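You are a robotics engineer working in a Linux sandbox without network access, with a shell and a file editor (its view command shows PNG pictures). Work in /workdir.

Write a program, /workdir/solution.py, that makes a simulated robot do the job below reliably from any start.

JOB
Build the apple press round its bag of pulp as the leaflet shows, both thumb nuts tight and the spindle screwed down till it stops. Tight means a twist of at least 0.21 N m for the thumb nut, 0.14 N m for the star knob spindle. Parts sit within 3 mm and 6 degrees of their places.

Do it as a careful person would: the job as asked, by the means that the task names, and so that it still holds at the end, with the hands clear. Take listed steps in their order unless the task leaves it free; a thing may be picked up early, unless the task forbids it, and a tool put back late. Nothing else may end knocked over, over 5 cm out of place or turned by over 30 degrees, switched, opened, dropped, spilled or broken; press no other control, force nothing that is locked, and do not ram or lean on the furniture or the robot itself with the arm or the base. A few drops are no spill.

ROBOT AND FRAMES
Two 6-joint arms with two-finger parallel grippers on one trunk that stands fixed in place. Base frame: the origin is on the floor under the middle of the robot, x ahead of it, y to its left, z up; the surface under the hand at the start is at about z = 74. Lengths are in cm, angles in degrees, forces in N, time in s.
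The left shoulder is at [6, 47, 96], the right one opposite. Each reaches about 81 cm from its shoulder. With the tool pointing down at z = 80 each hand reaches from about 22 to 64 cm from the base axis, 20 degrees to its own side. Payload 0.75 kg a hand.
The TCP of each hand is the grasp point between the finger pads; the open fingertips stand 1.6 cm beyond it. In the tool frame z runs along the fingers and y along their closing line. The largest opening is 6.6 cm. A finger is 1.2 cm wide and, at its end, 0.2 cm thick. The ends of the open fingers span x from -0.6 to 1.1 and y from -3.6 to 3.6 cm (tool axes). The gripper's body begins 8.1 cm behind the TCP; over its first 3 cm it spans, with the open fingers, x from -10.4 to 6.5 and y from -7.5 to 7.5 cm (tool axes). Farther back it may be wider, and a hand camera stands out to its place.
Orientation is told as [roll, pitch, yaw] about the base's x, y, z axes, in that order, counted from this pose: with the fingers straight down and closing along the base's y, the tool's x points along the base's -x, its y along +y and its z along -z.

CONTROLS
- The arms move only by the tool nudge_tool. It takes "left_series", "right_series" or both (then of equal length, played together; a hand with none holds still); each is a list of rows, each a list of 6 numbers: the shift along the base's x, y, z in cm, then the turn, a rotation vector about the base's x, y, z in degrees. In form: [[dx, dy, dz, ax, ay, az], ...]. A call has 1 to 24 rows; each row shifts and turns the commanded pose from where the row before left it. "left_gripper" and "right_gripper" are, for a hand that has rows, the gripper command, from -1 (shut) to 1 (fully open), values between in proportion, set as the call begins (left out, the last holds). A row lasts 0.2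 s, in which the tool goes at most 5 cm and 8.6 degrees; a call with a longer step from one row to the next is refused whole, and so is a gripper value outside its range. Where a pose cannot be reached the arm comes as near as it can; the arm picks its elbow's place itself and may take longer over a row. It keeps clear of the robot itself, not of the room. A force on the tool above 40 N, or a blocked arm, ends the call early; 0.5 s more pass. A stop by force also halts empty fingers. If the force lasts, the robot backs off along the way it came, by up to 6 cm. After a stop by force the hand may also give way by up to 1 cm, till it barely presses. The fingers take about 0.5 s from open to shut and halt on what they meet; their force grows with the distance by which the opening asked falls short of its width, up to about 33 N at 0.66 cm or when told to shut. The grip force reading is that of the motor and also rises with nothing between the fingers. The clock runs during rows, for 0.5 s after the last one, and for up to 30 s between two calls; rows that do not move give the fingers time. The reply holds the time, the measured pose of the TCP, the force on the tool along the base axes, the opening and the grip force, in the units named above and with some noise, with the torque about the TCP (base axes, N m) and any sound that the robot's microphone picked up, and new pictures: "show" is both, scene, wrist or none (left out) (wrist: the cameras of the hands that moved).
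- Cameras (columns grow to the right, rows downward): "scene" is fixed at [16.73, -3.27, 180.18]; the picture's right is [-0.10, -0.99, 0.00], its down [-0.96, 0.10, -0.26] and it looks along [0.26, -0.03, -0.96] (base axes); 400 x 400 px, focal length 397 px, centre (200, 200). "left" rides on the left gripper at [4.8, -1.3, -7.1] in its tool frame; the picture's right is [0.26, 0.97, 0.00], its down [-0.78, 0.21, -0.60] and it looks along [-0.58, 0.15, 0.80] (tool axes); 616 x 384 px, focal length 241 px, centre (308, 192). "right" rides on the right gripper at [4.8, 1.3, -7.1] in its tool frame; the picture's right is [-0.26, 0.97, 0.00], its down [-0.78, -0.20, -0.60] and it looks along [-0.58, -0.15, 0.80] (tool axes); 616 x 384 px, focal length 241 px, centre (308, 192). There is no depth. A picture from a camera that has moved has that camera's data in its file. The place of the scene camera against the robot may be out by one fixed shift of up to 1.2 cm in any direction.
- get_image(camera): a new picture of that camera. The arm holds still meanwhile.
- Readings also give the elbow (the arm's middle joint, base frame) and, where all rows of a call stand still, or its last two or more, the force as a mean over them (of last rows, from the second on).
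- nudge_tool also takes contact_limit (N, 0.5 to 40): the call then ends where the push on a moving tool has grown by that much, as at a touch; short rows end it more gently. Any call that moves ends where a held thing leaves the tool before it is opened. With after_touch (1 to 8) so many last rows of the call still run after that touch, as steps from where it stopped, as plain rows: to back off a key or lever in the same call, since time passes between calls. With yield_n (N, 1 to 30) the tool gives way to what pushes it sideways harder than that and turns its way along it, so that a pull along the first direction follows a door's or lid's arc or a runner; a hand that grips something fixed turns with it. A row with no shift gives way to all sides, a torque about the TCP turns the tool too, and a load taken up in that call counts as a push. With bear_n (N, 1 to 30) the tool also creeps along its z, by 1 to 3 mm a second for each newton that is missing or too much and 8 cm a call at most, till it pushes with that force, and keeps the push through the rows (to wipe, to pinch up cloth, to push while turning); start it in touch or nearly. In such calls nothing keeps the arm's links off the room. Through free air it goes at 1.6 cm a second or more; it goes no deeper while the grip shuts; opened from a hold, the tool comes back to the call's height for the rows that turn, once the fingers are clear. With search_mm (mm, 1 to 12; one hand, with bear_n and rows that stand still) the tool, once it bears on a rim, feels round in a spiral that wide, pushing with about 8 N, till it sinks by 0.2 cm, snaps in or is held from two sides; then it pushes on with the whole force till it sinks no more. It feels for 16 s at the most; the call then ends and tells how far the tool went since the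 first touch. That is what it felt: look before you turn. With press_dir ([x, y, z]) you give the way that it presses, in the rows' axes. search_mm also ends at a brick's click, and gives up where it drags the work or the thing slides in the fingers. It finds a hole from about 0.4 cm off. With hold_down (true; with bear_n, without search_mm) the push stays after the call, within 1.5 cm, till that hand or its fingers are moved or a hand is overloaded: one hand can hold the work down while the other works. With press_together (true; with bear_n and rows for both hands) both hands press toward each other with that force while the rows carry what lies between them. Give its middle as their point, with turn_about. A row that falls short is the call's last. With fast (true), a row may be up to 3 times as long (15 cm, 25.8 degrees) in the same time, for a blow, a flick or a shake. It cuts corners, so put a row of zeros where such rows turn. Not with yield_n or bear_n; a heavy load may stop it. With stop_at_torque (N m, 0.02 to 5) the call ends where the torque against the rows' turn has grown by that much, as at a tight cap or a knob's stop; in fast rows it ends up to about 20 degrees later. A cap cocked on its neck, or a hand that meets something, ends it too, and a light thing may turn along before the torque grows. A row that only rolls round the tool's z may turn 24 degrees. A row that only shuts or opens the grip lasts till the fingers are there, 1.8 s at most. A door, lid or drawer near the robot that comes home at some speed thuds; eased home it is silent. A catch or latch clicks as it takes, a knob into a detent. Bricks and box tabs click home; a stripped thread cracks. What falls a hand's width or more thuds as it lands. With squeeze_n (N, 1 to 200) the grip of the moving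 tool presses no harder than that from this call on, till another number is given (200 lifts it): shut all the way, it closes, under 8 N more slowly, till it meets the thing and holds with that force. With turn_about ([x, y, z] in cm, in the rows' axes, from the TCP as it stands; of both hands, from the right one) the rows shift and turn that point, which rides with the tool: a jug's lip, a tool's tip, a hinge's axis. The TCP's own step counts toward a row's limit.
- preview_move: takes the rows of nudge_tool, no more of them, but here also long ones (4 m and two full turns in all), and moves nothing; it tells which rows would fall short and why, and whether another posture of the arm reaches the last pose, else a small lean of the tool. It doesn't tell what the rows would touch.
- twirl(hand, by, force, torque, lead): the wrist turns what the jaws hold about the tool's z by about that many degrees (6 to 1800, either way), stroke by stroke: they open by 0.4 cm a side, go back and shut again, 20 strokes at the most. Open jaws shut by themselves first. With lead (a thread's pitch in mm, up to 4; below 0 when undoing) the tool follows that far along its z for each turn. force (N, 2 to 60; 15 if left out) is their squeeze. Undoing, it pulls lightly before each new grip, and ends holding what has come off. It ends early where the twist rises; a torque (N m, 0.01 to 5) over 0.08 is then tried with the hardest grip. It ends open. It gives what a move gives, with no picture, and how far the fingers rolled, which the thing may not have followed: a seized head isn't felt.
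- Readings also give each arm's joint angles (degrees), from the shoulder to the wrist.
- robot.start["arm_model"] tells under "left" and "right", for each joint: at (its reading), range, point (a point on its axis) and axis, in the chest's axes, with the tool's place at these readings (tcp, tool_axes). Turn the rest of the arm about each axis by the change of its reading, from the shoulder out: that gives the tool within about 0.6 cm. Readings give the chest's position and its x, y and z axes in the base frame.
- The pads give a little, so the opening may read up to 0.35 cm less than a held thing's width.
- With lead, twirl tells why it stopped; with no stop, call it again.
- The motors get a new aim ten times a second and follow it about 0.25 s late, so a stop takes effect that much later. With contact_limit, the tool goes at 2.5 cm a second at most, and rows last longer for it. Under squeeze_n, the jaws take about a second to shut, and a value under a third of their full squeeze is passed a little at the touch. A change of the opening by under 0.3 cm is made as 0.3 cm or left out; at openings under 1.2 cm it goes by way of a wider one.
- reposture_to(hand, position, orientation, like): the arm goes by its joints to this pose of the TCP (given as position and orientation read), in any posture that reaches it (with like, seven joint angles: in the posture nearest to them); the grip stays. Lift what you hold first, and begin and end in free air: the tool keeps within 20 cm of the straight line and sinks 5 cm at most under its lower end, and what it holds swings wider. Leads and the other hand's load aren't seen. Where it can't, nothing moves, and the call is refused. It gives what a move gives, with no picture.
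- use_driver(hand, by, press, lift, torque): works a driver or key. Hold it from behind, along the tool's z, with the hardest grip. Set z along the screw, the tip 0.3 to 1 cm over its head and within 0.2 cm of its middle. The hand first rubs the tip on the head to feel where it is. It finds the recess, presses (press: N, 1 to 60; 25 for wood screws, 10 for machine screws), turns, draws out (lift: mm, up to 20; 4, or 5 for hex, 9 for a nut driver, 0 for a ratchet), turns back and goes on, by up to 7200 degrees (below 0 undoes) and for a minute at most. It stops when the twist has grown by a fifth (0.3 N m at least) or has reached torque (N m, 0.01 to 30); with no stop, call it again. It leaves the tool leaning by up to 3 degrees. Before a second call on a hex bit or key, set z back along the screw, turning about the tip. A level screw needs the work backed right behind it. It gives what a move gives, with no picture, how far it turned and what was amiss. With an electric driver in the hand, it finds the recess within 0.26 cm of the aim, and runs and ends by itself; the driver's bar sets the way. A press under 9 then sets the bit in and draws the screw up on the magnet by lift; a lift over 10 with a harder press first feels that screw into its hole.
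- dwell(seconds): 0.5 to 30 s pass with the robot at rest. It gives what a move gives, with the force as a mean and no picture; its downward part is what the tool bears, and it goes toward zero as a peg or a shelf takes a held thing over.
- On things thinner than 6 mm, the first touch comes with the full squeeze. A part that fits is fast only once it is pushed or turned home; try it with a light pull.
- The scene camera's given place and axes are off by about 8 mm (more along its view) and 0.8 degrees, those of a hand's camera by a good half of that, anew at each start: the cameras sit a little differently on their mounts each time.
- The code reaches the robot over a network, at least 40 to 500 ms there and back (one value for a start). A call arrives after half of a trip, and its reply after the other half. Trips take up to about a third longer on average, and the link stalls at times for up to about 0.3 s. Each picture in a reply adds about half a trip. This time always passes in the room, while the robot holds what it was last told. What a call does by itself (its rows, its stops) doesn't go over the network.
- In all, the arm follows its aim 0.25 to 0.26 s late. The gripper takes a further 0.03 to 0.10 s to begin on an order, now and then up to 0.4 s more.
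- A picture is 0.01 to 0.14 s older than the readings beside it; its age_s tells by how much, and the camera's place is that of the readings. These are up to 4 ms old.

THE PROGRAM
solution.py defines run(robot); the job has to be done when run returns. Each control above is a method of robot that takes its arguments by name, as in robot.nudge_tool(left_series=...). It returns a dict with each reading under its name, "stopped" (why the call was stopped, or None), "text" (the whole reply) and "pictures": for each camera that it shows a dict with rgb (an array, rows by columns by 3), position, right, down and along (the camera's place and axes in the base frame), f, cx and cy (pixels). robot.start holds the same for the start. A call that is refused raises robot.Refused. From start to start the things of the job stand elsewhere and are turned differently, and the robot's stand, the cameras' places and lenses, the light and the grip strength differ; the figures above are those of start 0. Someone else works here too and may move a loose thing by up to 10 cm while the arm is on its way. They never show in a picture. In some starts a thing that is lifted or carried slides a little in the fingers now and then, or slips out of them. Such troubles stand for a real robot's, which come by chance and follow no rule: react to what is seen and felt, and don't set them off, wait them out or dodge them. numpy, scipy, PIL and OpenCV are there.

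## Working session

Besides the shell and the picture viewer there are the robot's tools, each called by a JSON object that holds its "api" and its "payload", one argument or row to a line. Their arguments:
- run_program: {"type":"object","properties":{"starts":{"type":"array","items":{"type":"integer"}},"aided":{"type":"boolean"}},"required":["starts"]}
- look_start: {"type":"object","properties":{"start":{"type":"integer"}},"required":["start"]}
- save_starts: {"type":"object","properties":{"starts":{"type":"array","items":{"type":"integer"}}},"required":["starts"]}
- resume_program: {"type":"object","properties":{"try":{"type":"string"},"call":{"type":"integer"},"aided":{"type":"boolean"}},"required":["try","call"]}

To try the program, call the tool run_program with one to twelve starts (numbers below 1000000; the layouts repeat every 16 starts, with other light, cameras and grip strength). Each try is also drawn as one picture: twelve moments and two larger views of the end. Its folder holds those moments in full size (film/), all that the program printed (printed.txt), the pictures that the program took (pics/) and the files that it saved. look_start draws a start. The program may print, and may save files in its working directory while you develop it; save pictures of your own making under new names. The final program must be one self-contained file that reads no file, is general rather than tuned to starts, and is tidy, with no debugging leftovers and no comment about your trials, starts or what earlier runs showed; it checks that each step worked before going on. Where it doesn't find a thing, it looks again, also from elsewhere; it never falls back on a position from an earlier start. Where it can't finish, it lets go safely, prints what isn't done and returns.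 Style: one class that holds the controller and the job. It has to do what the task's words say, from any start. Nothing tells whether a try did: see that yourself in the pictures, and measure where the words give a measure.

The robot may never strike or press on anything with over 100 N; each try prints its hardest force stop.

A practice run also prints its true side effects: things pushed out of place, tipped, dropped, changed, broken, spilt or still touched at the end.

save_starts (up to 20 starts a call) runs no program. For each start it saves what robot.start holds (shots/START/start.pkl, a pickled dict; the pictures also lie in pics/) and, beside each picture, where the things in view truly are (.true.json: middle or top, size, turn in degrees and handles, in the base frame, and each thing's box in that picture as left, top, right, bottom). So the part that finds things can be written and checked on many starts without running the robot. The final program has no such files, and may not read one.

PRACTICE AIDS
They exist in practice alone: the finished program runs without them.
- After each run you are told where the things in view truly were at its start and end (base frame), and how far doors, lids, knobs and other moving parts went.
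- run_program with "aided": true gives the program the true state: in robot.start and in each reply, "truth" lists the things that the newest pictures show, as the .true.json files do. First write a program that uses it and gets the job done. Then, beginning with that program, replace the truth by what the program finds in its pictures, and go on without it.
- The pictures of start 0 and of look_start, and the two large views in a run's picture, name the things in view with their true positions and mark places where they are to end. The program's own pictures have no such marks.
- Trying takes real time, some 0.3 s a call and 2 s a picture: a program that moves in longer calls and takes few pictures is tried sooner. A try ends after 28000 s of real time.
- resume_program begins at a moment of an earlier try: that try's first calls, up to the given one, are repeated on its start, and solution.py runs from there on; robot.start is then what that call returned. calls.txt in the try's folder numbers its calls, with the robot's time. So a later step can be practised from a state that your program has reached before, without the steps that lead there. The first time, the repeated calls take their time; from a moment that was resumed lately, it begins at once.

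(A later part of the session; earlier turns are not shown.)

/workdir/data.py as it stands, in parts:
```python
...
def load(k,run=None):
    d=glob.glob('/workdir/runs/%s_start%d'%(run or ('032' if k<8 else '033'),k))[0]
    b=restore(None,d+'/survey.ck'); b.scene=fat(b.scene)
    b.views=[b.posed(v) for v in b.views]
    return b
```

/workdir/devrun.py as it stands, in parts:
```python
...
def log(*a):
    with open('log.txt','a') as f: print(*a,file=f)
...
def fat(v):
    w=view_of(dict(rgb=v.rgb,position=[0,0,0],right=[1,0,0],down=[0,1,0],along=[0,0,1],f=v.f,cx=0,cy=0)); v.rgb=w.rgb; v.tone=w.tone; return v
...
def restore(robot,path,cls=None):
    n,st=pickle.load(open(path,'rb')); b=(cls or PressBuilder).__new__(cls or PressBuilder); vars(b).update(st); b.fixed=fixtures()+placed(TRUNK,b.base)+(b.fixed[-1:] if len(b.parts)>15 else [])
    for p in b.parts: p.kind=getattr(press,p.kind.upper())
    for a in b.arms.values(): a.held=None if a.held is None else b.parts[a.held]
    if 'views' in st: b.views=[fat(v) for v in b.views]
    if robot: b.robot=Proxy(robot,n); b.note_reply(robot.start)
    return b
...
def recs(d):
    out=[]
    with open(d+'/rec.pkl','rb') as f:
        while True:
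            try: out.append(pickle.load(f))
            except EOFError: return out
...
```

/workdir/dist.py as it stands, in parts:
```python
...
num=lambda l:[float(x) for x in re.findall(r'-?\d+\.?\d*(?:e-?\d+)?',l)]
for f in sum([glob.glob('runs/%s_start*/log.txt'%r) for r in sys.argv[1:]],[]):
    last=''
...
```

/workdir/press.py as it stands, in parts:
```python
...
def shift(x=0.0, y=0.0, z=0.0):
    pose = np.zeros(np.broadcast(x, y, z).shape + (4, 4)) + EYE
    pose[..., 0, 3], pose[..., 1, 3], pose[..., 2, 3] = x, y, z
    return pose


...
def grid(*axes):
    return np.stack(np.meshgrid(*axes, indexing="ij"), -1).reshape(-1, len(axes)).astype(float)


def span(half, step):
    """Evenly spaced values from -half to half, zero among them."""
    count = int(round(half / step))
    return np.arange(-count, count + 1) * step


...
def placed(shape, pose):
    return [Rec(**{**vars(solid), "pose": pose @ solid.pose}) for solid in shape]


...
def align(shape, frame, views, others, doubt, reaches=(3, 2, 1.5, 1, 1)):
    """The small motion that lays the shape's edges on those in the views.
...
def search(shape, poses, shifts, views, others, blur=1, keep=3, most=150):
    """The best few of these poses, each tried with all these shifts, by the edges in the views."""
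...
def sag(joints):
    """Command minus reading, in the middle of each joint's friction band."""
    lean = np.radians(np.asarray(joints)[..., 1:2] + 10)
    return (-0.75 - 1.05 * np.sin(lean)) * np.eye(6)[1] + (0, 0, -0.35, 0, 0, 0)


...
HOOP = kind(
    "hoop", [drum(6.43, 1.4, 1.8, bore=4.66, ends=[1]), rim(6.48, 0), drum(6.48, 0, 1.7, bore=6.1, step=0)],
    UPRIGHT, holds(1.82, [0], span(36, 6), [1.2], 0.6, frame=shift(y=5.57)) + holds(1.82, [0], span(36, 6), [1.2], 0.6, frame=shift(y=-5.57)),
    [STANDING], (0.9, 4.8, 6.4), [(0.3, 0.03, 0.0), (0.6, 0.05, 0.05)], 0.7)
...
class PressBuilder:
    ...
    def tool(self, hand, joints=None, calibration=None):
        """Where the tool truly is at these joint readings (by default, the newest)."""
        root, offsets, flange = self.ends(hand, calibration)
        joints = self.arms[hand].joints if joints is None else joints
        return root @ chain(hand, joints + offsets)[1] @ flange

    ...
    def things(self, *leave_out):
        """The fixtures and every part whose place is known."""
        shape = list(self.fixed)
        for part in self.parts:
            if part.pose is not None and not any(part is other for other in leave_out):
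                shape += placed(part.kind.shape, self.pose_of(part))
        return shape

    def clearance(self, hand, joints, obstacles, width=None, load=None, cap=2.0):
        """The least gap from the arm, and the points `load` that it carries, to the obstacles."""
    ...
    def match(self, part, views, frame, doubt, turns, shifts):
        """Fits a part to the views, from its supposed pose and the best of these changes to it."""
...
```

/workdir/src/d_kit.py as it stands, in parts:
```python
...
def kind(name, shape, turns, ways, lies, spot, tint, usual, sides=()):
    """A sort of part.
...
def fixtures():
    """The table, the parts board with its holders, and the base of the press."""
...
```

```bash
cd /workdir; ls runs/040_start37; cat runs/040_start37/*.txt | grep -v "^  fix" | head -0; ./lf 040 37 "STEP 16" 150 150
```

```text
calls.txt
film
film.png
log.txt
pics
printed.txt
rec.pkl
s
solution.py
step0.ck
step1.ck
step10.ck
step11.ck
step12.ck
step13.ck
step14.ck
step15.ck
step16.ck
step17.ck
step18.ck
step2.ck
step3.ck
step4.ck
step5.ck
step6.ck
step7.ck
step8.ck
step9.ck
stock.ck
STEP 16 nut
MOVE nut left w2.90 h1.85 t36 cost 2.6 drop 0.00 [-15.9  38.5   0.8]->[ 0.   9.8 17.6]
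part [ 0.05  0.01  0.01 -0.12 -0.11 -0.  ] 0.72 75
at [ 0.07 -0.02  0.09] [ 0.07 -0.02  0.09] shut 2.91 2.9 [-0.07  0.05 -0.14]
lift [0.04 0.04 0.  ] 2.91 [-0.7  0.  -4.9]
watch 4.018220674883482 391 [-0.48 19.04 -8.84] 0.27804508087418495
grip [ 0.05 -0.05 -0.05  1.59 -1.46  1.04] 0.8 118
enter [0. 0. 0.] [0. 0. 0.] [-0.14  0.08 -0.6 ] [ 2.2 -3.1  7. ]
  push [-0.18  0.04 -0.38] [ 2.7 -3.1  1.3]
enter [-0.11  0.03  0.  ] [0. 0. 0.] [ 0.01  0.01 -0.61] [ 0.6 -0.9  2.3]
  push [-0.03 -0.01 -0.04] [ 1.1 -0.8  1.9]
grip [-0.01  0.02 -0.03  0.69 -2.23  0.69] 0.76 120
seat [-0.05 -0.02  0.07] [-3.   3.5  0.2]
part [ 0.01 -0.05  0.04  0.52 -0.86 -0.04] 0.74 156
ARC left 96 48 48.00000000010319
part [-0.    0.01 -0.04 -0.16  0.44  0.  ] 0.7 86
Z 0 [ 0.01  9.76 17.63] True
stroke 0+96 w 2.75 2.72 [-0.09 -0.05 -0.04] False None
stroke 0+96 w 2.75 2.72 [-0.08 -0.07  0.08] False None
stroke 0+96 w 2.79 2.72 [-0.1  -0.07 -0.2 ] False None
part [-0.02  0.    0.03 -0.1  -0.03 -0.  ] 0.74 86
Z 3 [-0.01  9.76 17.55] True
stroke 0+96 w 2.75 2.70 [-0.1  -0.22  0.16] False None
stroke 0+96 w 2.79 2.70 [-0.11 -0.25  0.06] False None
stroke 0+96 w 2.81 2.72 [-0.1  -0.26  0.06] False None
part [-0.01 -0.    0.01  0.08  0.18  0.  ] 0.72 86
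Z 6 [-0.01  9.76 17.46] True
stroke 0+96 w 2.79 2.70 [-0.14 -0.24 -0.04] False None
stroke 0+96 w 2.79 2.70 [-0.15 -0.29  0.08] False None
stroke 0+96 w 2.81 2.70 [-0.15 -0.17 -0.04] False None
part [-0.01  0.01  0.   -0.02 -0.05  0.  ] 0.7 86
Z 9 [-0.02  9.76 17.37] True
stroke 0+96 w 2.79 2.70 [-0.13 -0.17  0.09] False None
stroke 0+96 w 2.79 2.70 [-0.15 -0.24  0.28] False None
stroke 0+96 w 2.81 2.70 [-0.16 -0.19  0.11] False None
part [-0.01  0.    0.01 -0.03  0.15  0.  ] 0.73 86
Z 12 [-0.03  9.77 17.28] True
stroke 0+96 w 2.79 2.70 [-0.16 -0.18 -0.04] False None
stroke 0+96 w 2.79 2.70 [-0.17 -0.19  0.01] False None
stroke 0+96 w 2.81 2.70 [-0.18 -0.16  0.06] False None
part [-0.02  0.    0.    0.01 -0.16 -0.  ] 0.73 86
Z 15 [-0.05  9.77 17.18] True
stroke 0+96 w 2.79 2.70 [-0.16 -0.23  0.19] False None
stroke 0+96 w 2.79 2.72 [-0.16 -0.26  0.1 ] False None
stroke 0+96 w 2.81 2.70 [-0.17 -0.19  0.23] False None
part [ 0.02  0.01  0.01 -0.01  0.21  0.  ] 0.74 86
Z 18 [-0.03  9.77 17.09] True
stroke 0+96 w 2.81 2.70 [-0.16 -0.13 -0.02] False None
stroke 0+96 w 2.72 2.70 [-0.18 -0.17 -0.13] False None
stroke 0+96 w 2.79 2.70 [-0.19 -0.16 -0.18] False None
part [-0.01  0.    0.01 -0.18 -0.1   0.  ] 0.7 86
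Z 21 [-0.04  9.77 17.  ] True
stroke 0+96 w 2.79 2.70 [-0.19 -0.21  0.17] False None
stroke 0+97 w 2.74 2.70 [-0.18 -0.17  0.14] False None
stroke 0+96 w 2.79 2.70 [-0.17 -0.18  0.1 ] False None
part [-0.    0.    0.01  0.14  0.01  0.  ] 0.75 86
Z 24 [-0.04  9.78 16.91] True
  ! 1137 nudge_tool stopped in row 4 (left hand): the torque grew by the amount asked; the comm {}
stroke 0+16 w 2.79 2.72 [0.05 0.04 0.25] False True
  ! 1142 nudge_tool stopped in row 4 (left hand): the torque grew by the amount asked; the comm {}
stroke 13+4 w 2.75 2.70 [-0.04  0.09 -0.17] True True
  ! 1147 nudge_tool stopped in row 3 (left hand): the torque grew by the amount asked; the comm {}
stroke 15+3 w 2.74 2.72 [-0.08  0.08 -0.09] True True
watch 2.7863025473770406 341 [  4.14  16.72 -12.01] -0.05552881588660196
part [-0.03  0.05  0.   -0.04  0.13  0.  ] 0.76 163
TIGHT [-0.07  9.82 16.9 ] True
CHECKPOINT step16 1155 cpu 146 clock 2208.2
STEP 17 nut
MOVE nut right w2.90 h2.10 t42 cost 3.4 drop 0.00 [-4.1 16.2  0.9]->[ 0.  -9.8 17.6]
part [-0.03 -0.   -0.   -0.26  1.37  0.01] 0.72 81
at [ 0.08 -0.03 -0.03] [ 0.08 -0.03 -0.03] shut 2.87 2.9 [0.06 0.04 0.08]
lift [-0.03  0.22  0.72] 2.87 [ 7.5 10.1 -5.2]
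watch 5.539317358931376 177 [  2.74 -24.76  -2.13] 0.40313496304973456
grip [-0.09 -0.01  0.01 -0.25  1.89  0.23] 0.73 121
enter [0. 0. 0.] [0. 0. 0.] [-0.01 -0.01 -0.27] [2.8 0.1 3.3]
grip [ 0.01  0.01 -0.04 -0.01 -0.38  0.01] 0.7 122
seat [-0.08  0.09  0.15] [2.4 2.5 1.7]
part [-0.01  0.1   0.03  0.49 -0.04 -0.  ] 0.73 165
ARC right 126 66 18.00000000035267
part [ 0.04 -0.06 -0.03  0.32  0.    0.  ] 0.73 72
Z 0 [ 0.03 -9.76 17.62] True
stroke 0+126 w 2.87 2.87 [-0.07  0.06 -0.18] False None
stroke 0+126 w 2.91 2.91 [-0.01  0.05  0.01] False None
stroke 0+126 w 2.87 2.72 [-0.14  0.05 -0.06] False None
part [-0.01 -0.01 -0.01 -0.16 -0.1  -0.  ] 0.74 72
Z 3 [ 0.02 -9.77 17.48] True
stroke 0+126 w 2.72 2.72 [-0.03  0.03 -0.19] False None
stroke 0+126 w 2.83 2.72 [-0.13  0.05 -0.04] False None
stroke 0+126 w 2.83 2.72 [-0.07  0.05  0.14] False None
part [-0.01  0.    0.02 -0.11 -0.05 -0.  ] 0.77 72
Z 6 [ 0.01 -9.77 17.37] True
stroke 0+126 w 2.83 2.72 [-0.07  0.04  0.05] False None
stroke 0+126 w 2.85 2.83 [-0.06  0.01 -0.02] False None
stroke 0+126 w 2.91 2.91 [-0.07  0.01 -0.02] False None
part [-0.01  0.   -0.01 -0.08  0.02 -0.  ] 0.72 72
Z 9 [ 0.01 -9.77 17.23] True
stroke 0+126 w 2.91 2.89 [-0.01  0.02  0.09] False None
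stroke 0+126 w 2.79 2.70 [-0.    0.02 -0.04] False None
stroke 0+126 w 2.81 2.72 [-0.08  0.03  0.2 ] False None
part [-0.01 -0.01 -0.01  0.07  0.06  0.  ] 0.71 72
Z 12 [-0.   -9.78 17.09] True
stroke 0+126 w 2.83 2.72 [-0.06  0.02 -0.27] False None
stroke 0+126 w 2.83 2.81 [-0.02 -0.    0.  ] False None
stroke 0+126 w 2.89 2.89 [-0.01  0.02 -0.17] False None
part [-0.01  0.    0.01 -0.04  0.03  0.  ] 0.69 72
Z 15 [-0.01 -9.78 16.97] True
stroke 0+126 w 2.91 2.91 [-0.02  0.03  0.03] False None
stroke 0+126 w 2.87 2.72 [-0.16  0.02 -0.03] False None
  ! 1331 nudge_tool stopped in row 3 (right hand): the torque grew by the amount asked; the com {}
stroke 0+10 w 2.81 2.77 [-0.05 -0.02 -0.14] False True
part [-0.01 -0.01  0.02  0.08  0.17  0.  ] 0.65 73
Z 18 [-0.02 -9.79 16.9 ] True
  ! 1340 nudge_tool stopped in row 4 (right hand): the torque grew by the amount asked; the com {}
stroke 7+4 w 2.72 2.74 [-0.01 -0.05  0.1 ] True True
  ! 1346 nudge_tool stopped in row 3 (right hand): the torque grew by the amount asked; the com {}
stroke 8+2 w 2.72 2.72 [-0.03 -0.   -0.2 ] True True
watch 2.879580424601679 211 [  6.94 -17.74  -8.84] 0.08327495850251446
part [ 0.03 -0.01 -0.04 -0.04 -0.27 -0.  ] 0.76 157
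TIGHT [ 0.01 -9.81 16.86] True
CHECKPOINT step17 1355 cpu 150 clock 2664.9
STEP 18 spindle
identify spindle True True w 0.95 s 0.60 c 0.61 213 2 [  4.49 -37.65   2.97] [-0.87 -0.49  0.03]
MOVE spindle right w4.90 h7.47 t48 cost 3.0 drop 0.00 [  7.7 -35.9   2.9]->[ 0.   0.  14.8]
part [-0.02  0.41 -0.    0.1  -0.16  0.16] 0.52 107
at [-0.07  0.03 -0.1 ] [-0.07  0.03 -0.1 ] shut 4.28 4.9 [ 0.11 -0.01 -0.01]
lift [0.11 0.03 0.1 ] 4.28 [ 5.6 -2.  -5.8]
watch 3.4508143308705814 126 [ -1.51 -20.24  -5.4 ] 0.05911952088032933
grip [ 0.04  0.09 -0.14 -0.29  1.59  0.35] 0.58 192
enter [0. 0. 0.] [0. 0. 0.] [-0.1  -0.05 -0.52] [-1.   0.4  5.5]
  push [-0.02 -0.01  0.61] [-0.5 -0.7  1.2]
grip [ 0.01 -0.02 -0.03 -0.31  0.33  0.33] 0.6 155
seat [-0.25  0.08  0.04] [-4.2 -1.9  5.3]
part [ 0.01 -0.12  0.    0.01 -0.64  0.  ] 0.62 176
ARC right 126 66 42.00000000012728
part [-0.02  0.02  0.   -0.17 -0.05 -0.  ] 0.36 83
Z 0 [ 0.01 -0.12 14.8 ] False
stroke 0+126 w 4.92 4.92 [-0.14  0.03 -0.18] False None
stroke 0+126 w 4.85 4.83 [ 0.01 -0.05  0.12] False None
stroke 0+126 w 4.69 4.48 [-0.03 -0.04 -0.15] False None
part [-0.01 -0.01 -0.03 -0.17 -0.01 -0.  ] 0.4 78
Z 3 [ 0.01 -0.12 14.38] False
stroke 0+126 w 4.28 4.28 [ 0.01 -0.07 -0.08] False None
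stroke 0+126 w 4.43 4.28 [-0.16  0.02 -0.26] False None
stroke 0+126 w 4.46 4.28 [-0.09 -0.04  0.05] False None
part [-0.02 -0.01 -0.04 -0.14 -0.63  0.  ] 0.43 72
Z 6 [ 0.01 -0.12 13.96] False
stroke 0+126 w 4.45 4.28 [-0.09 -0.01 -0.06] False None
stroke 0+126 w 4.45 4.28 [-0.   -0.06 -0.01] False None
stroke 0+126 w 4.46 4.28 [-0.2   0.02 -0.33] False None
part [-0.02 -0.01  0.    0.12 -0.32  0.  ] 0.43 75
```

```bash
cd /workdir; ./lf 040 36 "STEP 1 " 70 200; cat runs/040_start36/printed.txt
```

```text
STEP 1 stave
MOVE stave left w2.37 h8.45 t30 cost 10.3 drop 0.00 [ 8.5 28.2  0.8]->[-5.   1.6  3.5]
part [ 0.02 -0.01  0.01 -0.2   0.01  0.47] 0.77 90
at [ 0.    0.05 -0.13] [ 0.    0.05 -0.13] shut 2.3 2.37 [ 0.04 -0.08  0.14]
lift [ 0.1  -0.    0.22] 2.3 [ 0.2 -1.7 -4.2]
watch 3.4192688685737322 438 [ -8.51  25.85 -12.63] 0.06722475265231641
grip [ 0.07 -0.12 -0.05 -0.22 -0.89 -0.15] 0.85 197
enter [0. 0. 0.] [0. 0. 0.] [ 0.07 -0.07  0.1 ] [ 1.8 -1.8  2.5]
grip [ 0.01  0.01  0.01 -0.23  0.25 -0.22] 0.83 153
seat [ 0.02 -0.04 -0.03] [ 0.7 -1.4  5.4]
part [ 0.04 -0.05 -0.02 -0.03 -0.29  0.03] 0.81 185
MOVE stave right w2.56 h8.97 t42 cost 6.2 drop 0.70 [-5.   1.6  3.5]->[5.  1.6 3.5]
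part [ 0.06 -0.01 -0.02  0.1  -0.54 -0.88] 0.81 92
at [ 0.16 -0.21 -0.06] [ 0.05 -0.06 -0.06] shut 2.46 2.56 [-0.03  0.05  0.07]
lift [0.07 0.14 0.38] 2.46 [-0.9  0.4 -3.3]
watch 2.7278685752860095 117 [  0.74 -20.49 -14.3 ] 0.11325019082436573
grip [-0.01  0.01 -0.    0.69  0.68  0.58] 0.81 185
enter [0. 0. 0.] [0. 0. 0.] [ 0.12  0.1  -0.  ] [-3.3 -3.2  1.6]
grip [ 0.01  0.    0.01 -0.14 -0.43  0.04] 0.79 168
seat [-0.05 -0.01  0.66] [-3.3 -3.2  1.6]
part [-0.04 -0.02 -0.05 -0.39  0.4  -1.25] 0.84 177
CHECKPOINT step1 222 cpu 59 clock 399.8
STEP 2 stave
MOVE stave left w2.37 h8.47 t24 cost 13.6 drop 0.00 [ 8.5 22.4  0.8]->[ 8.5 28.2  0.8]
part [-0.02 -0.03  0.    0.    0.01  0.23] 0.88 90
at [ 0.05  0.11 -0.06] [ 0.05 -0.   -0.04] shut 2.28 2.37 [-0.02 -0.01  0.06]
lift [0.11 0.05 0.41] 2.28 [ 0.8 -0.4 -3.5]
watch 6.371747425454257 350 [  4.85  39.62 -18.52] 0.4971762877844137
grip [-0.06 -0.05 -0.05 -0.42  0.05 -0.74] 0.84 180
enter [0. 0. 0.] [0. 0. 0.] [-0.2  -0.11 -0.59] [-0.6  0.   6. ]
  push [-0.39 -0.07 -0.55] [-1.6  1.3  8.6]
enter [-0.24 -0.04  0.  ] [0. 0. 0.] [-0.04  0.04 -0.59] [ 2.8 -0.3  3.7]
  push [ 0.17 -0.09  0.27] [-1.9  1.7  2.4]
grip [ 0.05  0.01 -0.05  0.03 -0.38  0.05] 0.75 136
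seat [-0.12  0.06  0.03] [-5.8  2.3  1.3]
part [-0.07  0.08  0.02  0.05 -0.21  0.81] 0.8 185
MOVE stave left w2.56 h8.42 t54 cost 10.1 drop 0.70 [ 8.4 28.3  0.9]->[ 3.1 -4.3  3.5]
part [-0.   -0.05  0.01 -0.28  0.16  0.3 ] 0.83 93
at [ 0.1  -0.04  0.03] [-0.01  0.01 -0.01] shut 2.46 2.56 [0.04 0.   0.05]
lift [-0.05  0.09 -0.05] 2.46 [ 3.4 -2.7 -3.2]
  ! 275 nudge_tool stopped in row 6 (left hand): the held thing left the tool; the commanded p {'heard': 'thud, thud'}
TROUBLE the left arm stopped short: stopped in row 6 (left hand): the held thing left the tool; the commanded pose is now the measured one
identify stave False False w 0.53 s 0.44 c 0.30 59 1 [15.01 35.9   0.38] [-0.  1.  0.]
identify stave False False w 0.62 s 0.49 c 0.44 92 2 [16.51 42.29  0.57] [-0.02  1.    0.02]
identify stave True False w 0.81 s 0.66 c 0.52 102 1 [13.14 48.94  0.51] [ 0.09  1.   -0.03]
identify stave False False w 0.58 s 0.49 c 0.32 227 4 [15.1  35.85  0.28] [-0.  1. -0.]
identify stave False False w 0.54 s 0.45 c 0.34 267 5 [15.15 36.05  0.32] [-0.02  1.   -0.  ]
identify stave False False w 0.49 s 0.40 c 0.32 312 5 [15.2  36.25  0.44] [-0.01  1.    0.01]
identify stave False False w 0.56 s 0.49 c 0.28 317 5 [15.12 31.42  0.23] [-0.01  1.    0.02]
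identify stave False False w 0.61 s 0.51 c 0.34 318 5 [15.16 31.45  0.25] [-0.01  1.    0.01]
GIVE UP the stave is nowhere to be seen
END calls 343 wall 551 cpu 135
the left arm stopped short: stopped in row 6 (left hand): the held thing left the tool; the commanded pose is now the measured one; trying again
Stopped: the stave is nowhere to be seen. Not done: stave, stave, stave, stave, stave, stave, stave, stave, hoop, bag, plate, sleeve, sleeve, beam, nut, nut, spindle.
```

```bash
cd /workdir; ./lf 040 37 "STEP 18" 150 150 | tail -n +22; echo ------; ./lf 040 45 "STEP 18" 150 150; tail -30 runs/040_start37/calls.txt | cut -c1-200
```

```text
stroke 0+126 w 4.28 4.28 [ 0.01 -0.07 -0.08] False None
stroke 0+126 w 4.43 4.28 [-0.16  0.02 -0.26] False None
stroke 0+126 w 4.46 4.28 [-0.09 -0.04  0.05] False None
part [-0.02 -0.01 -0.04 -0.14 -0.63  0.  ] 0.43 72
Z 6 [ 0.01 -0.12 13.96] False
stroke 0+126 w 4.45 4.28 [-0.09 -0.01 -0.06] False None
stroke 0+126 w 4.45 4.28 [-0.   -0.06 -0.01] False None
stroke 0+126 w 4.46 4.28 [-0.2   0.02 -0.33] False None
part [-0.02 -0.01  0.    0.12 -0.32  0.  ] 0.43 75
Z 9 [ 0.01 -0.12 13.54] False
stroke 0+126 w 4.45 4.29 [-0.1  -0.01 -0.24] False None
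stroke 0+126 w 4.46 4.29 [-0.04 -0.04  0.04] False None
  ! 1484 nudge_tool stopped in row 14 (right hand): the torque grew by the amount asked; the co {}
stroke 0+80 w 4.46 4.28 [-0.12 -0.02 -0.18] False True
part [ 0.   -0.    0.04  0.21  0.02  0.  ] 0.5 81
Z 12 [ 0.01 -0.12 13.24] True
  ! 1491 nudge_tool stopped in row 11 (right hand): the torque grew by the amount asked; the co {}
stroke 17+14 w 4.35 4.29 [-0.18 -0.14 -0.14] True True
  ! 1496 nudge_tool stopped in row 5 (right hand): the torque grew by the amount asked; the com {}
stroke 28+5 w 4.31 4.31 [-0.19 -0.1  -0.18] True True
watch 2.955811062661288 161 [  3.27 -16.91 -12.01] 0.17531761873208182
part [-0.02  0.09 -0.03 -0.12 -0.   -0.  ] 0.51 134
TIGHT [-0.01 -0.03 13.18] True
CHECKPOINT step18 1505 cpu 156 clock 3015.1
END calls 1510 wall 1785 cpu 156
------
STEP 18 spindle
MOVE spindle right w4.90 h7.09 t78 cost 5.0 drop 0.00 [ -2.8 -42.1   2.2]->[ 0.   0.  14.8]
part [-0.24 -0.03 -0.01  0.05 -0.96 -0.02] 0.54 98
at [-0.13  0.   -0.31] [-0.03 -0.04 -0.12] shut 4.76 4.9 [0.02 0.04 0.14]
lift [-0.28 -0.02 -0.27] 4.51 [ 6.   0.2 -2.7]
watch 4.762851626541145 126 [ -1.53 -20.24  -5.4 ] 0.41666497911950234
grip [-0.22  0.2   0.64 -0.01  0.57  0.01] 0.57 178
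enter [0. 0. 0.] [0. 0. 0.] [-0.02 -0.03  0.01] [1.4 1.5 1.3]
grip [ 0.05 -0.06  0.08  0.24 -0.4   0.5 ] 0.56 151
seat [0.03 0.09 0.04] [2.  1.7 2.1]
part [ 0.05  0.07  0.03 -0.04 -0.87 -0.  ] 0.64 181
ARC right 126 66 42.00000000012728
part [-0.01  0.    0.    0.2   0.26  0.  ] 0.39 85
Z 0 [ 0.05  0.07 14.83] False
stroke 0+126 w 4.44 4.33 [-0.15  0.16 -0.21] False None
stroke 0+126 w 4.31 4.29 [-0.2   0.18  0.03] False None
stroke 0+126 w 4.43 4.29 [-0.2   0.18  0.04] False None
part [-0.01  0.   -0.08 -0.04 -0.24  0.  ] 0.47 79
Z 3 [ 0.04  0.07 14.33] True
stroke 0+126 w 4.43 4.29 [-0.21  0.21 -0.03] False None
stroke 0+126 w 4.44 4.28 [-0.18  0.19 -0.11] False None
stroke 0+126 w 4.43 4.29 [-0.18  0.19 -0.01] False None
part [-0.01 -0.    0.04  0.   -0.24  0.  ] 0.47 77
Z 6 [ 0.03  0.07 13.94] True
stroke 0+126 w 4.43 4.29 [-0.19  0.21 -0.18] False None
stroke 0+126 w 4.43 4.30 [-0.29  0.21 -0.27] False None
stroke 0+126 w 4.45 4.28 [-0.19  0.17 -0.12] False None
part [-0.01 -0.    0.02 -0.01 -0.05 -0.  ] 0.45 77
Z 9 [ 0.01  0.07 13.54] True
stroke 0+125 w 4.44 4.30 [-0.31  0.22 -0.13] False None
stroke 0+126 w 4.44 4.29 [-0.13  0.18  0.06] False None
  ! 1530 nudge_tool stopped in row 19 (right hand): the torque grew by the amount asked; the co {}
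stroke 0+106 w 4.39 4.29 [-0.26  0.16 -0.  ] False True
part [ 0.01  0.02 -0.   -0.05 -0.29 -0.  ] 0.43 84
Z 12 [ 0.01  0.07 13.2 ] False
  ! 1536 nudge_tool stopped in row 7 (right hand): the torque grew by the amount asked; the com {}
stroke 43+7 w 4.34 4.29 [-0.21 -0.03 -0.17] True True
  ! 1542 nudge_tool stopped in row 7 (right hand): the torque grew by the amount asked; the com {}
stroke 47+8 w 4.30 4.40 [-0.05  0.23  0.04] True True
watch 2.9240793151721345 161 [  3.23 -16.92 -12.01] 0.1510077169074456
part [ 0.03 -0.01 -0.   -0.06  0.15 -0.  ] 0.48 140
TIGHT [ 0.05  0.05 13.2 ] True
CHECKPOINT step18 1551 cpu 152 clock 2544.3
END calls 1556 wall 1638 cpu 152
1481 2967.7 s reposture_to
1482 2968.8 s nudge_tool
1483 2970.7 s nudge_tool
1484 2977.2 s nudge_tool
1485 2978.5 s nudge_tool
1486 2978.9 s get_image
1487 2982.4 s nudge_tool
1488 2983.5 s reposture_to
1489 2984.7 s nudge_tool
1490 2986.6 s nudge_tool
1491 2991.6 s nudge_tool
1492 2992.9 s nudge_tool
1493 2994.1 s nudge_tool
1494 2995.2 s reposture_to
1495 2997.3 s nudge_tool
1496 2999.3 s nudge_tool
1497 3000.7 s nudge_tool
1498 3001.8 s reposture_to
1499 3003.9 s nudge_tool
1500 3005.8 s nudge_tool
1501 3011.7 s nudge_tool
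1502 3013.9 s nudge_tool
1503 3015.1 s reposture_to
1504 3015.4 s get_image
1505 3016.0 s get_image
1506 3022.1 s nudge_tool
1507 3024.3 s nudge_tool
1508 3025.4 s reposture_to
1509 3030.3 s nudge_tool
1510 3031.4 s reposture_to
```

View /workdir/runs/040_start37/film.png

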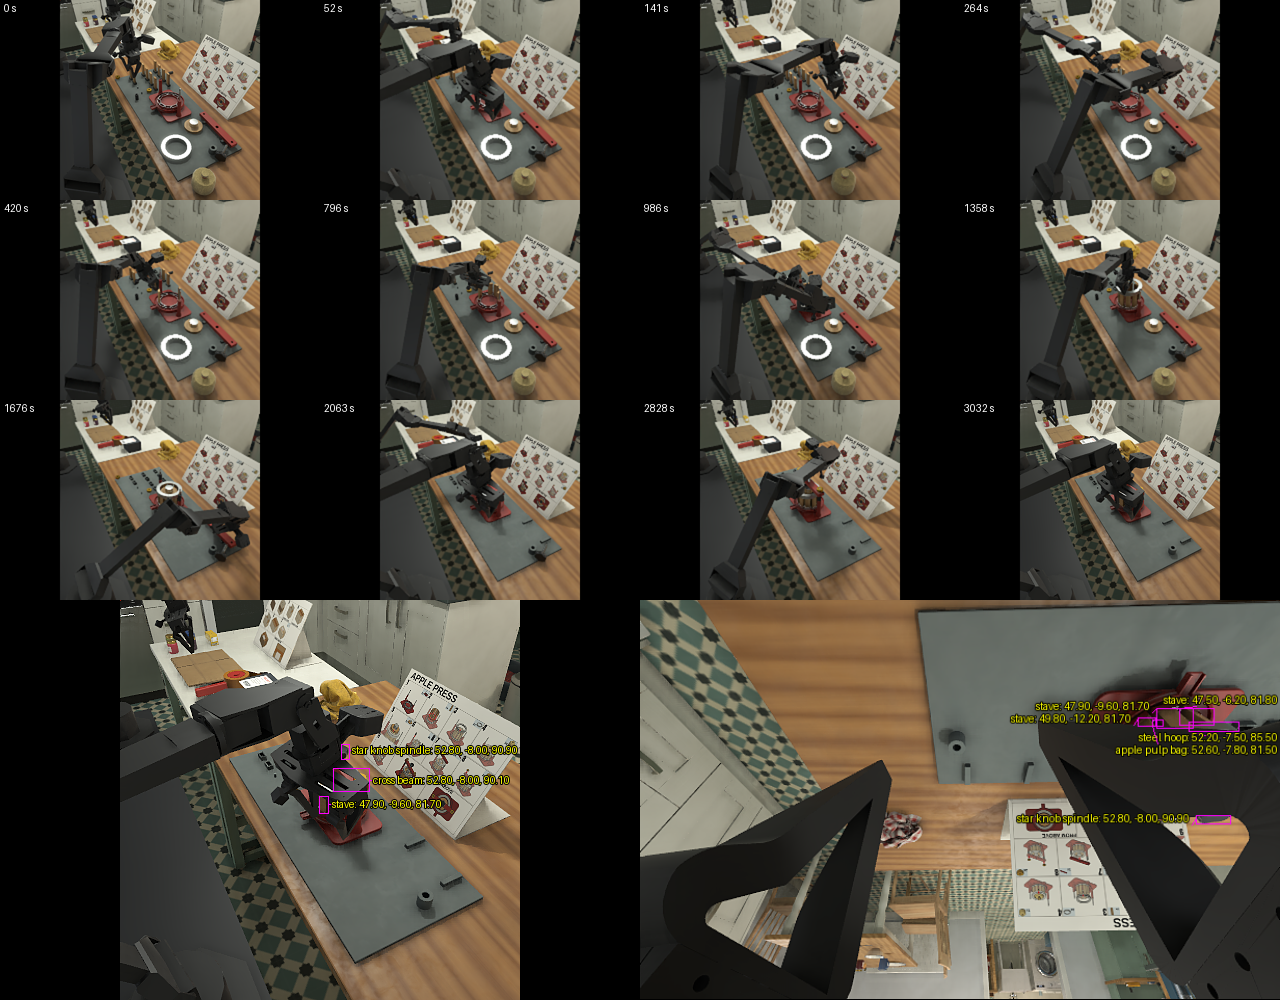

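```bash
cd /workdir; cat sv.py; cat t23.py; ./lf 040 37 "STEP 10" 90 150
```

```text
"""sv.py RUN n1 n2 ... : shows stored fits"""
from devrun import *
import glob
d=sorted(glob.glob('/workdir/runs/%s*'%sys.argv[1]))[0]; ims=[]; raw='-r' in sys.argv; wide='-w' in sys.argv
for n in [a for a in sys.argv[2:] if a[0]!='-']:
    D=pickle.load(open(d+'/s/%03d.pkl'%int(n),'rb')); K=getattr(press,D['kind'].upper()); S=placed(K.shape,D['pose']); P=moved(D['pose'],K.skin); c=(P.max(0)+P.min(0))/2; r=norm(P-c,axis=1).max()*1.25+.8
    for v in D['views']:
        v=fat(v)
        if wide: ims.append(draw(v,None if raw else S+fixtures(),D['others'],sc=1.4,text=n+v.hand))
        else: ims.append(draw(v,None if raw else S,fixtures()+D['others'],sc=min(8,200/(r*241/norm(v.pose[:3,3]-c))),crop=(c,200),text=n+v.hand))
sheet(ims,min(len(ims),2 if wide else 4))
from devrun import *
press.log=lambda *a: None
def state(run,k,n):
    b=restore(None,'runs/%s_start%d/stock.ck'%(run,k))
    for i,(part,target) in enumerate(b.steps()):
        if i==n: return b,part,target
        part.pose=target.pose
if __name__=='__main__':
    b,part,target=state('035',9,5); plan=b.first_leg(part,target); print(ps(plan))
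    arm=b.arms['left']; part.pose=plan.start; arm.joints=b.joints_for('left',shift(z=b.source_of(part).rise)@plan.start@plan.hold.pose); arm.held=part; arm.grip=inv(plan.hold.pose); arm.width=2.3
    goal=b.joints_for('left',b.carrying(plan,target.rise)); print(arm.joints,goal,slack(goal))
    th=b.things(part); print(b.clearance('left',np.array([arm.joints,goal]),th,load=b.load_of('left')))
    for nm,J in ('src',arm.joints),('goal',goal):
      print(nm,[(float(b.clearance('left',j,th,load=b.load_of('left'))[0].round(2)),int(slack(j))) for j in [b.joints_for('left',shift(z=z)@b.tool('left',J)) for z in (1,2,4,6,8,12)]])
    for m in 1.2,.6: t=time.time(); print(m,b.route('left',goal,m),time.time()-t)
    b,part,target=state('035',11,2); ob=b.things(part)
    for hand in SIDE:
        row=[]
        for h in STAVE.holds:
          for d in target.drops:
            tools=shift(z=d)@target.pose@STAVE.turns@h.pose; c=b.reach_cost(hand,tools,np.full(len(tools),target.rise-d))
            for j in np.flatnonzero(np.isfinite(c)):
                c2=b.room_cost(hand,tools[j],h.width+LET_GO,target.rise-d,ob)
                row.append((round(c[j]+c2+h.price+d,1),h.width,d,int(angle_between(h.pose[:3,2],-EYE[2,:3])),int(j)))
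        print(hand,len(row),[tuple(map(float,r)) for r in sorted(row)[:8]])
    print(b.fixed[-1].pose)
STEP 10 hoop
review 0.81 173 [ 0.05 -0.08 -0.05]
review 0.83 166 [-0.02  0.01 -0.06]
review 0.84 169 [-0.06  0.03 -0.02]
review 0.63 181 [-0.09 -0.01 -0.04]
review 0.79 212 [-0.04 -0.02 -0.02]
review 0.75 153 [ 0.02  0.04 -0.05]
review 0.71 215 [ 0.03 -0.08 -0.02]
review 0.76 201 [-0.02 -0.13  0.01]
review 0.80 189 [ 0.04  0.02 -0.01]
review 0.73 208 [-0.07  0.01  0.01]
identify hoop True True w 0.92 s 0.69 c 0.48 286 2 [-10.94 -26.07   1.65] [-0.    0.01  1.  ]
MOVE hoop right w1.82 h2.15 t0 cost 1.9 drop 0.00 [-10.9 -26.1   0.7]->[ 0.   0.  10.6]
part [-0.15 -0.02 -0.01 -1.12 -0.27  0.  ] 0.7 68
at [-0.02  0.03 -0.01] [-0.02  0.03 -0.01] shut 1.71 1.82 [-0.06 -0.07 -0.02]
lift [0.01 0.   0.15] 1.71 [-0.5  0.3 -5.2]
watch 3.55530329236001 122 [ -1.65 -22.62 -10.52] 0.3657146552331347
grip [-0.   -0.11  0.07 -1.27 -0.33  0.18] 0.78 234
enter [0. 0. 0.] [0. 0. 0.] [0.01 0.13 0.14] [-1.7 -2.4 -1.1]
grip [-0.01  0.02  0.01 -0.4  -0.28  0.11] 0.74 236
grip [-0.    0.    0.02  0.    0.04  0.02] 0.74 230
seat [-0.1   0.01 -0.03] [-2.4 -2.1 -0.2]
part [-0.08  0.04 -0.04  0.2  -0.19 -0.  ] 0.81 268
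CHECKPOINT step10 722 cpu 128 clock 1392.8
STEP 11 bag
MOVE bag right w2.35 h8.17 t24 cost 1.5 drop 0.00 [-10.  -44.2  -0.1]->[0.  0.  3.5]
part [-0.36 -0.03  0.01  0.09  0.93  0.  ] 0.63 81
at [ 0.06  0.05 -0.01] [ 0.06  0.05 -0.01] shut 2.3 2.35 [-0.03 -0.09  0.  ]
lift [ 0.1  -0.09  0.19] 2.3 [ 0.  -0.2 -7.9]
watch 2.7593296548022237 0 [ -2.15 -23.37 -10.3 ] 0.24414765075616288
grip [ 0.03 -0.05 -0.07 -0.27 -1.3   1.11] 0.53 133
enter [0. 0. 0.] [0. 0. 0.] [ 0.   -0.14 -0.19] [1.  0.6 0.1]
grip [-0.01 -0.   -0.02  0.37 -1.01 -0.15] 0.57 68
grip [ 0.02  0.01 -0.02  0.29  0.16 -0.1 ] 0.62 64
seat [-0.17  0.02  0.04] [0.6 1.3 0. ]
part [ 0.05  0.04 -0.02 -0.45 -2.09 -0.01] 0.54 89
CHECKPOINT step11 761 cpu 131 clock 1456.4
STEP 12 plate
MOVE plate right w4.00 h3.99 t18 cost 1.1 drop 0.00 [  2.7 -19.    0.9]->[0.  0.  9.3]
part [-0.2  -0.04  0.02 -0.05  1.34 -0.  ] 0.76 115
at [ 0.01 -0.03 -0.07] [ 0.01 -0.03 -0.07] shut 3.93 4.0 [0.12 0.08 0.12]
lift [0.09 0.07 0.21] 3.93 [ 6.2  2.6 -5.2]
watch 2.671292340439427 0 [ -1.55 -22.84 -10.4 ] 0.1321756071744297
grip [-0.15  0.    0.06 -0.64 -1.43  0.17] 0.72 213
enter [0. 0. 0.] [0. 0. 0.] [0.06 0.05 0.08] [-0.9 -0.4  0.6]
grip [-0.1   0.01  0.02  0.44  1.34 -0.18] 0.76 132
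grip [-0.01  0.02  0.    0.18  0.54 -0.09] 0.76 122
seat [-0.13  0.06 -0.08] [-1.1 -0.7 -0.1]
part [-0.13  0.08 -0.06 -0.16  0.13 -0.01] 0.79 158
CHECKPOINT step12 797 cpu 135 clock 1513.3
STEP 13 sleeve
MOVE sleeve left w1.76 h2.85 t48 cost 6.0 drop 0.00 [18.6 28.5  0.9]->[ 0.   9.8 11.7]
part [-0.    0.03  0.   -0.    0.2   0.14] 0.81 68
at [-0.03 -0.12 -0.02] [-0.02 -0.08  0.06] shut 1.6 1.76 [-0.03  0.24 -0.06]
lift [ 0.22 -0.22  0.61] 1.6 [10.5 -6.2 -5.8]
watch 3.604686852230894 396 [-0.47 20.29 -5.4 ] 0.09223619536308256
grip [-0.04  0.26  0.07 -0.64  1.29 -0.66] 0.7 106
enter [0. 0. 0.] [0. 0. 0.] [ 0.12 -0.01 -0.01] [ 0.3 -0.2  2. ]
grip [-0.1   0.02  0.1  -0.21 -0.78 -0.22] 0.78 75
seat [-0.02  0.02  0.  ] [ 0.3 -1.2  2.4]
part [ 0.01  0.07 -0.02 -0.08 -0.18  0.  ] 0.77 106
CHECKPOINT step13 832 cpu 138 clock 1580.0
STEP 14 sleeve
MOVE sleeve right w1.76 h3.42 t18 cost 1.0 drop 0.00 [-13.1  13.1   0.9]->[ 0.  -9.8 11.7]
part [ 0.05 -0.    0.   -0.3  -0.31 -0.  ] 0.77 71
at [ 0.01  0.05 -0.05] [ 0.01  0.05 -0.05] shut 1.6 1.76 [ 0.04  0.02 -0.02]
lift [0.12 0.27 0.59] 1.6 [ 3.4  5.8 -4.5]
watch 3.862932219007166 171 [  2.22 -20.17  -5.4 ] 0.05745794608807226
grip [ 0.02 -0.02 -0.12  0.29 -0.12 -0.1 ] 0.77 99
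enter [0. 0. 0.] [0. 0. 0.] [ 0.   -0.02 -0.07] [1.4 0.5 2.8]
grip [-0.04 -0.01  0.05  0.35  0.9  -0.11] 0.74 71
seat [-0.05 -0.01  0.04] [0.9 0.4 1.9]
part [-0.03 -0.01  0.   -0.43 -1.1  -0.  ] 0.77 108
CHECKPOINT step14 866 cpu 139 clock 1645.2
STEP 15 beam
MOVE beam right w3.20 h1.64 t30 cost 3.8 drop 0.00 [ 10.9 -25.9   2. ]->[ 0.   0.  15.3]
part [-0.31 -0.11  0.02 -0.6  -0.34 -0.33] 0.79 137
at [-0.27  0.01 -0.4 ] [-0.02  0.05 -0.04] shut 3.19 3.2 [ 0.04 -0.05  0.03]
lift [0.28 0.18 0.95] 3.19 [15.   0.3 -7.1]
watch 2.8470732895000386 396 [20.25 -1.35 -5.4 ] 0.11587980748318095
grip [ 0.01  0.03 -0.05  0.56  0.88  0.44] 0.81 242
enter [0. 0. 0.] [0. 0. 0.] [ 0.02  0.01 -0.28] [ 1.7  0.8 -0.9]
grip [-0.   -0.   -0.01  0.19 -0.02  0.19] 0.8 229
seat [-0.08 -0.07  0.35] [ 0.9  1.6 -0.6]
grip [-0.02 -0.   -0.01 -0.08  0.01 -0.08] 0.78 226
seat [-0.1  -0.08  0.18] [ 1.7  0.6 -0.8]
part [-0.08 -0.1   0.04  0.04 -0.71  0.05] 0.79 270
CHECKPOINT step15 910 cpu 143 clock 1719.5
STEP 16 nut
MOVE nut left w2.90 h1.85 t36 cost 2.6 drop 0.00 [-15.9  38.5   0.8]->[ 0.   9.8 17.6]
```

```bash
cd /workdir; export OMP_NUM_THREADS=1 OPENBLAS_NUM_THREADS=1; cat > t29.py <<'E'
"""t29.py RUN_START : hoop position in all stored views after it was placed"""
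from devrun import *
import glob,re
d='runs/'+sys.argv[1]; L=open(d+'/log.txt').read().split('\n'); on=False
for i,l in enumerate(L):
    if l.startswith('CHECKPOINT step10'): on=True
    if on and l.startswith('STEP'): print(l)
    m=re.match(r'  \[s(\d+) call (\d+)',l)
    if on and m:
        D=pickle.load(open(d+'/s/%03d.pkl'%int(m[1]),'rb')); views=[fat(v) for v in D['views']]
        others=fixtures()+[s for s in D['others'] if not (s.kind=='drum' and s.bore>4) and not (s.kind=='wires')]+placed(getattr(press,D['kind'].upper()).shape,D['pose'])
        pose=shift(z=10.6)
        st=search(HOOP.shape,[pose],grid(span(1,.1),span(1,.1),[0]),views,others,1,2)
        fs=[]
        for s in st+[pose]:
            f=align(placed(HOOP.shape,s),s,views,others,[.2,.2,.03,.5,.5,.1],(2,1.5,1,1,1)); f.pose=f.change@s; fs.append(f)
        f=max(fs,key=lambda f:f.share)
        if f.count>40: print('  s',m[1],'call',m[2],f.pose[:3,3].round(2),round(f.share,2),f.count,L[i-1][:5])
E
python t29.py 040_start37
```

```text
STEP 11 bag
  s 83 call 742 [-0.05  0.09 10.58] 0.82 177 grip 
  s 84 call 750 [-0.09  0.02 10.55] 0.78 251 grip 
  s 85 call 757 [-0.08  0.02 10.56] 0.78 241 grip 
  s 86 call 761 [-0.07  0.08 10.56] 0.8 298 part 
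STEP 12 plate
  s 88 call 779 [-0.06  0.07 10.57] 0.82 206 grip 
  s 89 call 786 [-0.08  0.05 10.57] 0.81 279 grip 
  s 90 call 793 [-0.08  0.05 10.57] 0.8 274 grip 
  s 91 call 797 [-0.08  0.07 10.57] 0.81 334 part 
STEP 13 sleeve
  s 93 call 823 [-0.08  0.07 10.6 ] 0.66 101 grip 
  s 94 call 828 [-0.05  0.11 10.58] 0.78 119 grip 
  s 95 call 832 [-0.09  0.11 10.6 ] 0.77 151 part 
STEP 14 sleeve
  s 97 call 854 [-0.07  0.03 10.58] 0.77 111 grip 
  s 98 call 862 [-0.1   0.06 10.59] 0.69 61 grip 
  s 99 call 866 [-0.06  0.04 10.6 ] 0.73 101 part 
STEP 15 beam
  s 101 call 896 [-0.79  0.38 10.58] 0.84 150 grip 
  s 102 call 903 [-0.79  0.38 10.58] 0.79 157 grip 
  s 103 call 906 [-0.79  0.39 10.59] 0.8 148 grip 
  s 104 call 910 [-0.78  0.36 10.57] 0.81 165 part 
STEP 16 nut
  s 106 call 933 [-0.76  0.41 10.61] 0.6 93 grip 
  s 107 call 944 [-0.71  0.34 10.61] 0.49 91 grip 
  s 108 call 948 [-0.81  0.47 10.61] 0.61 99 part 
  s 109 call 959 [-0.78  0.47 10.59] 0.72 70 part 
  s 110 call 978 [-0.77  0.36 10.57] 0.78 135 part 
  s 111 call 1000 [-0.78  0.35 10.57] 0.79 136 part 
  s 112 call 1024 [-0.78  0.38 10.57] 0.84 135 part 
  s 113 call 1047 [-0.78  0.35 10.57] 0.82 135 part 
  s 114 call 1069 [-0.78  0.37 10.57] 0.82 135 part 
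  s 115 call 1092 [-0.77  0.38 10.57] 0.82 136 part 
  s 116 call 1110 [-0.77  0.36 10.57] 0.84 135 part 
  s 117 call 1131 [-0.77  0.37 10.57] 0.8 135 part 
  s 118 call 1155 [-0.77  0.51 10.62] 0.75 111 part 
STEP 17 nut
  s 123 call 1204 [-0.75  0.44 10.61] 0.77 80 part 
  s 129 call 1333 [-0.79  0.43 10.6 ] 0.67 88 part 
  s 130 call 1355 [-0.73  0.46 10.59] 0.71 115 part 
STEP 18 spindle
  s 131 call 1361 [ 0.73  1.06 10.61] 0.62 95 ident
  s 132 call 1366 [-1.11  0.72 10.69] 0.61 150 part 
  s 133 call 1387 [-0.79  0.5  10.6 ] 0.61 46 grip 
  s 134 call 1394 [-0.76  0.56 10.6 ] 0.59 45 grip 
  s 135 call 1398 [-0.77  0.5  10.6 ] 0.56 45 part 
  s 141 call 1505 [-0.85  0.49 10.57] 0.64 98 part 
```

```bash
cd /workdir; export OMP_NUM_THREADS=1 OPENBLAS_NUM_THREADS=1; sed -n 866,897p runs/040_start37/calls.txt; cat > t30.py <<'E'
"""t30.py RUN_START ck t0 t1 [kind]: sends with clearance"""
from devrun import *
d='runs/'+sys.argv[1]; b=restore(None,d+'/'+sys.argv[2]+'.ck'); t0,t1=map(float,sys.argv[3:5])
part=[p for p in b.parts if p.kind.name==sys.argv[5]][0] if len(sys.argv)>5 else None
np.set_printoptions(precision=1,suppress=True,linewidth=200)
for r in recs(d):
    if r[0]=='send' and t0<=r[7]<=t1:
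        _,hand,aim0,aims,before,after,trim,clock,held,force=r
        J=np.vstack([before,aims-sag(aims),after]); th=b.things(part)
        c=b.clearance(hand,J,th,cap=6)
        print('%.1f'%clock,hand,len(aims),held,b.tool(hand,before)[:3,3],b.tool(hand,after)[:3,3],'q',after,'clear %.1f at %d'%(c.min(),c.argmin()),force)
E
python t30.py 040_start37 step14 1645 1700 beam
```

```text
866 1646.2 s get_image
867 1647.6 s nudge_tool
868 1649.6 s nudge_tool
869 1655.3 s nudge_tool
870 1656.6 s nudge_tool
871 1657.7 s reposture_to
872 1658.2 s get_image
873 1659.6 s nudge_tool
874 1660.7 s nudge_tool
875 1661.8 s nudge_tool
876 1662.9 s nudge_tool
877 1664.7 s nudge_tool
878 1665.7 s nudge_tool
879 1666.9 s nudge_tool
880 1668.0 s nudge_tool
881 1669.3 s nudge_tool
882 1670.6 s nudge_tool
883 1676.4 s nudge_tool
884 1679.1 s nudge_tool
885 1680.9 s nudge_tool
886 1685.4 s nudge_tool
887 1687.3 s nudge_tool
888 1688.5 s reposture_to
889 1694.3 s nudge_tool
890 1696.8 s nudge_tool
891 1697.9 s reposture_to
892 1699.1 s nudge_tool
893 1700.2 s nudge_tool
894 1701.5 s nudge_tool
895 1701.9 s get_image
896 1702.5 s get_image
897 1705.7 s nudge_tool
1645.2 right 6 False [-0.  -9.9 14.9] [ -1.  -10.3  18.3] q [31.1 27.3 79.3  2.4 55.   3.1] clear 0.1 at 2 [ 6.6  3.7 -1.3]
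1649.6 right 5 False [ -1.  -10.4  18.4] [ -0.9 -10.4  26.4] q [31.1 24.4 68.3  1.9 68.6  2.9] clear 0.8 at 1 [ 1.7 -0.4 -3.3]
1656.6 right 18 False [ -0.9 -10.4  26.4] [ 10.9 -28.5   7. ] q [-0.5 57.8 49.  34.1 73.9 80.1] clear 3.1 at 5 [-12.3   1.    1.6]
1659.6 right 1 False [ 10.9 -28.5   7. ] [ 10.4 -28.    5.8] q [ 0.1 57.8 51.4 34.1 72.  80.1] clear 2.6 at 1 [4.9 0.9 0.6]
1660.7 right 1 False [ 10.4 -28.    5.8] [ 10.3 -28.    5.9] q [ 0.1 57.3 52.2 34.1 71.5 79.9] clear 3.4 at 0 [13.4 -0.5 -3.4]
1661.8 right 1 False [ 10.3 -28.    5.9] [ 10.3 -28.    5.9] q [ 0.1 57.2 52.3 34.3 71.4 79.9] clear 3.5 at 0 [ 0.1  0.1 -1.3]
1662.9 right 1 False [ 10.3 -28.    5.9] [ 10.4 -28.    5.9] q [ 0.  57.3 52.2 34.3 71.4 79.9] clear 3.5 at 0 [-4.9 -0.1 -1.2]
1664.7 right 4 False [ 10.4 -28.    5.9] [ 10.8 -26.8   4.1] q [ 1.4 59.6 51.  34.4 69.1 79.9] clear 0.9 at 4 [-11.3  -0.5   2.3]
1665.7 right 1 False [ 10.8 -26.8   4.1] [ 10.7 -26.7   4. ] q [ 1.4 59.6 51.4 34.7 68.9 79.8] clear 0.5 at 1 [0.  1.2 1.8]
1666.9 right 1 False [ 10.7 -26.7   4. ] [ 10.6 -26.8   3.9] q [ 1.3 59.6 51.4 34.7 68.9 79.9] clear 0.3 at 1 [1.7 0.8 1.5]
1668.0 right 1 False [ 10.6 -26.8   3.9] [ 10.5 -26.8   3.8] q [ 1.3 59.7 51.7 34.7 68.9 79.9] clear 0.3 at 1 [-3.4  0.6  1.4]
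1670.6 right 2 True [ 10.5 -26.8   3.7] [ 10.2 -26.9   3.8] q [ 1.3 59.4 52.1 34.2 69.3 80.2] clear 1.3 at 0 [15.   0.3 -7.1]
1679.1 left 33 False [ 0.   2.3 26.4] [-20.5  49.8  34. ] q [ 12.  -25.3 112.1  -0.1  80.2   0.1] clear 5.6 at 0 [ 4.4 -0.8  1.4]
1680.9 right 4 True [ 10.2 -26.9   3.9] [  9.8 -27.1   6.7] q [ 1.3 56.6 51.7 32.8 73.2 82.6] clear 1.5 at 0 [ 0.8  0.3 -8.4]
1685.4 right 18 True [  9.8 -27.1   6.7] [ 0.3 -0.9 24.3] q [ 30.1  43.3  42.8  27.7  78.8 119.8] clear 3.1 at 11 [14.8  8.1 -2.5]
1687.3 right 5 True [ 0.3 -0.9 24.3] [ 0.1 -0.9 20.1] q [ 30.1  43.4  50.6  28.8  72.4 116.7] clear 5.4 at 6 [13.6  8.2 -3.3]
1696.8 left 32 False [-20.6  49.8  33.9] [-11.8   2.7  25.2] q [ 68.6  41.9  57.  -56.   66.4  87.7] clear 6.0 at 0 [-2.7  9.9 -0.5]
1699.1 right 1 True [ 0.  -0.9 20. ] [ 0.  -0.9 20.1] q [ 30.1  43.2  51.   28.9  72.1 116.5] clear 5.4 at 0 [10.1  6.1 -3.3]
```

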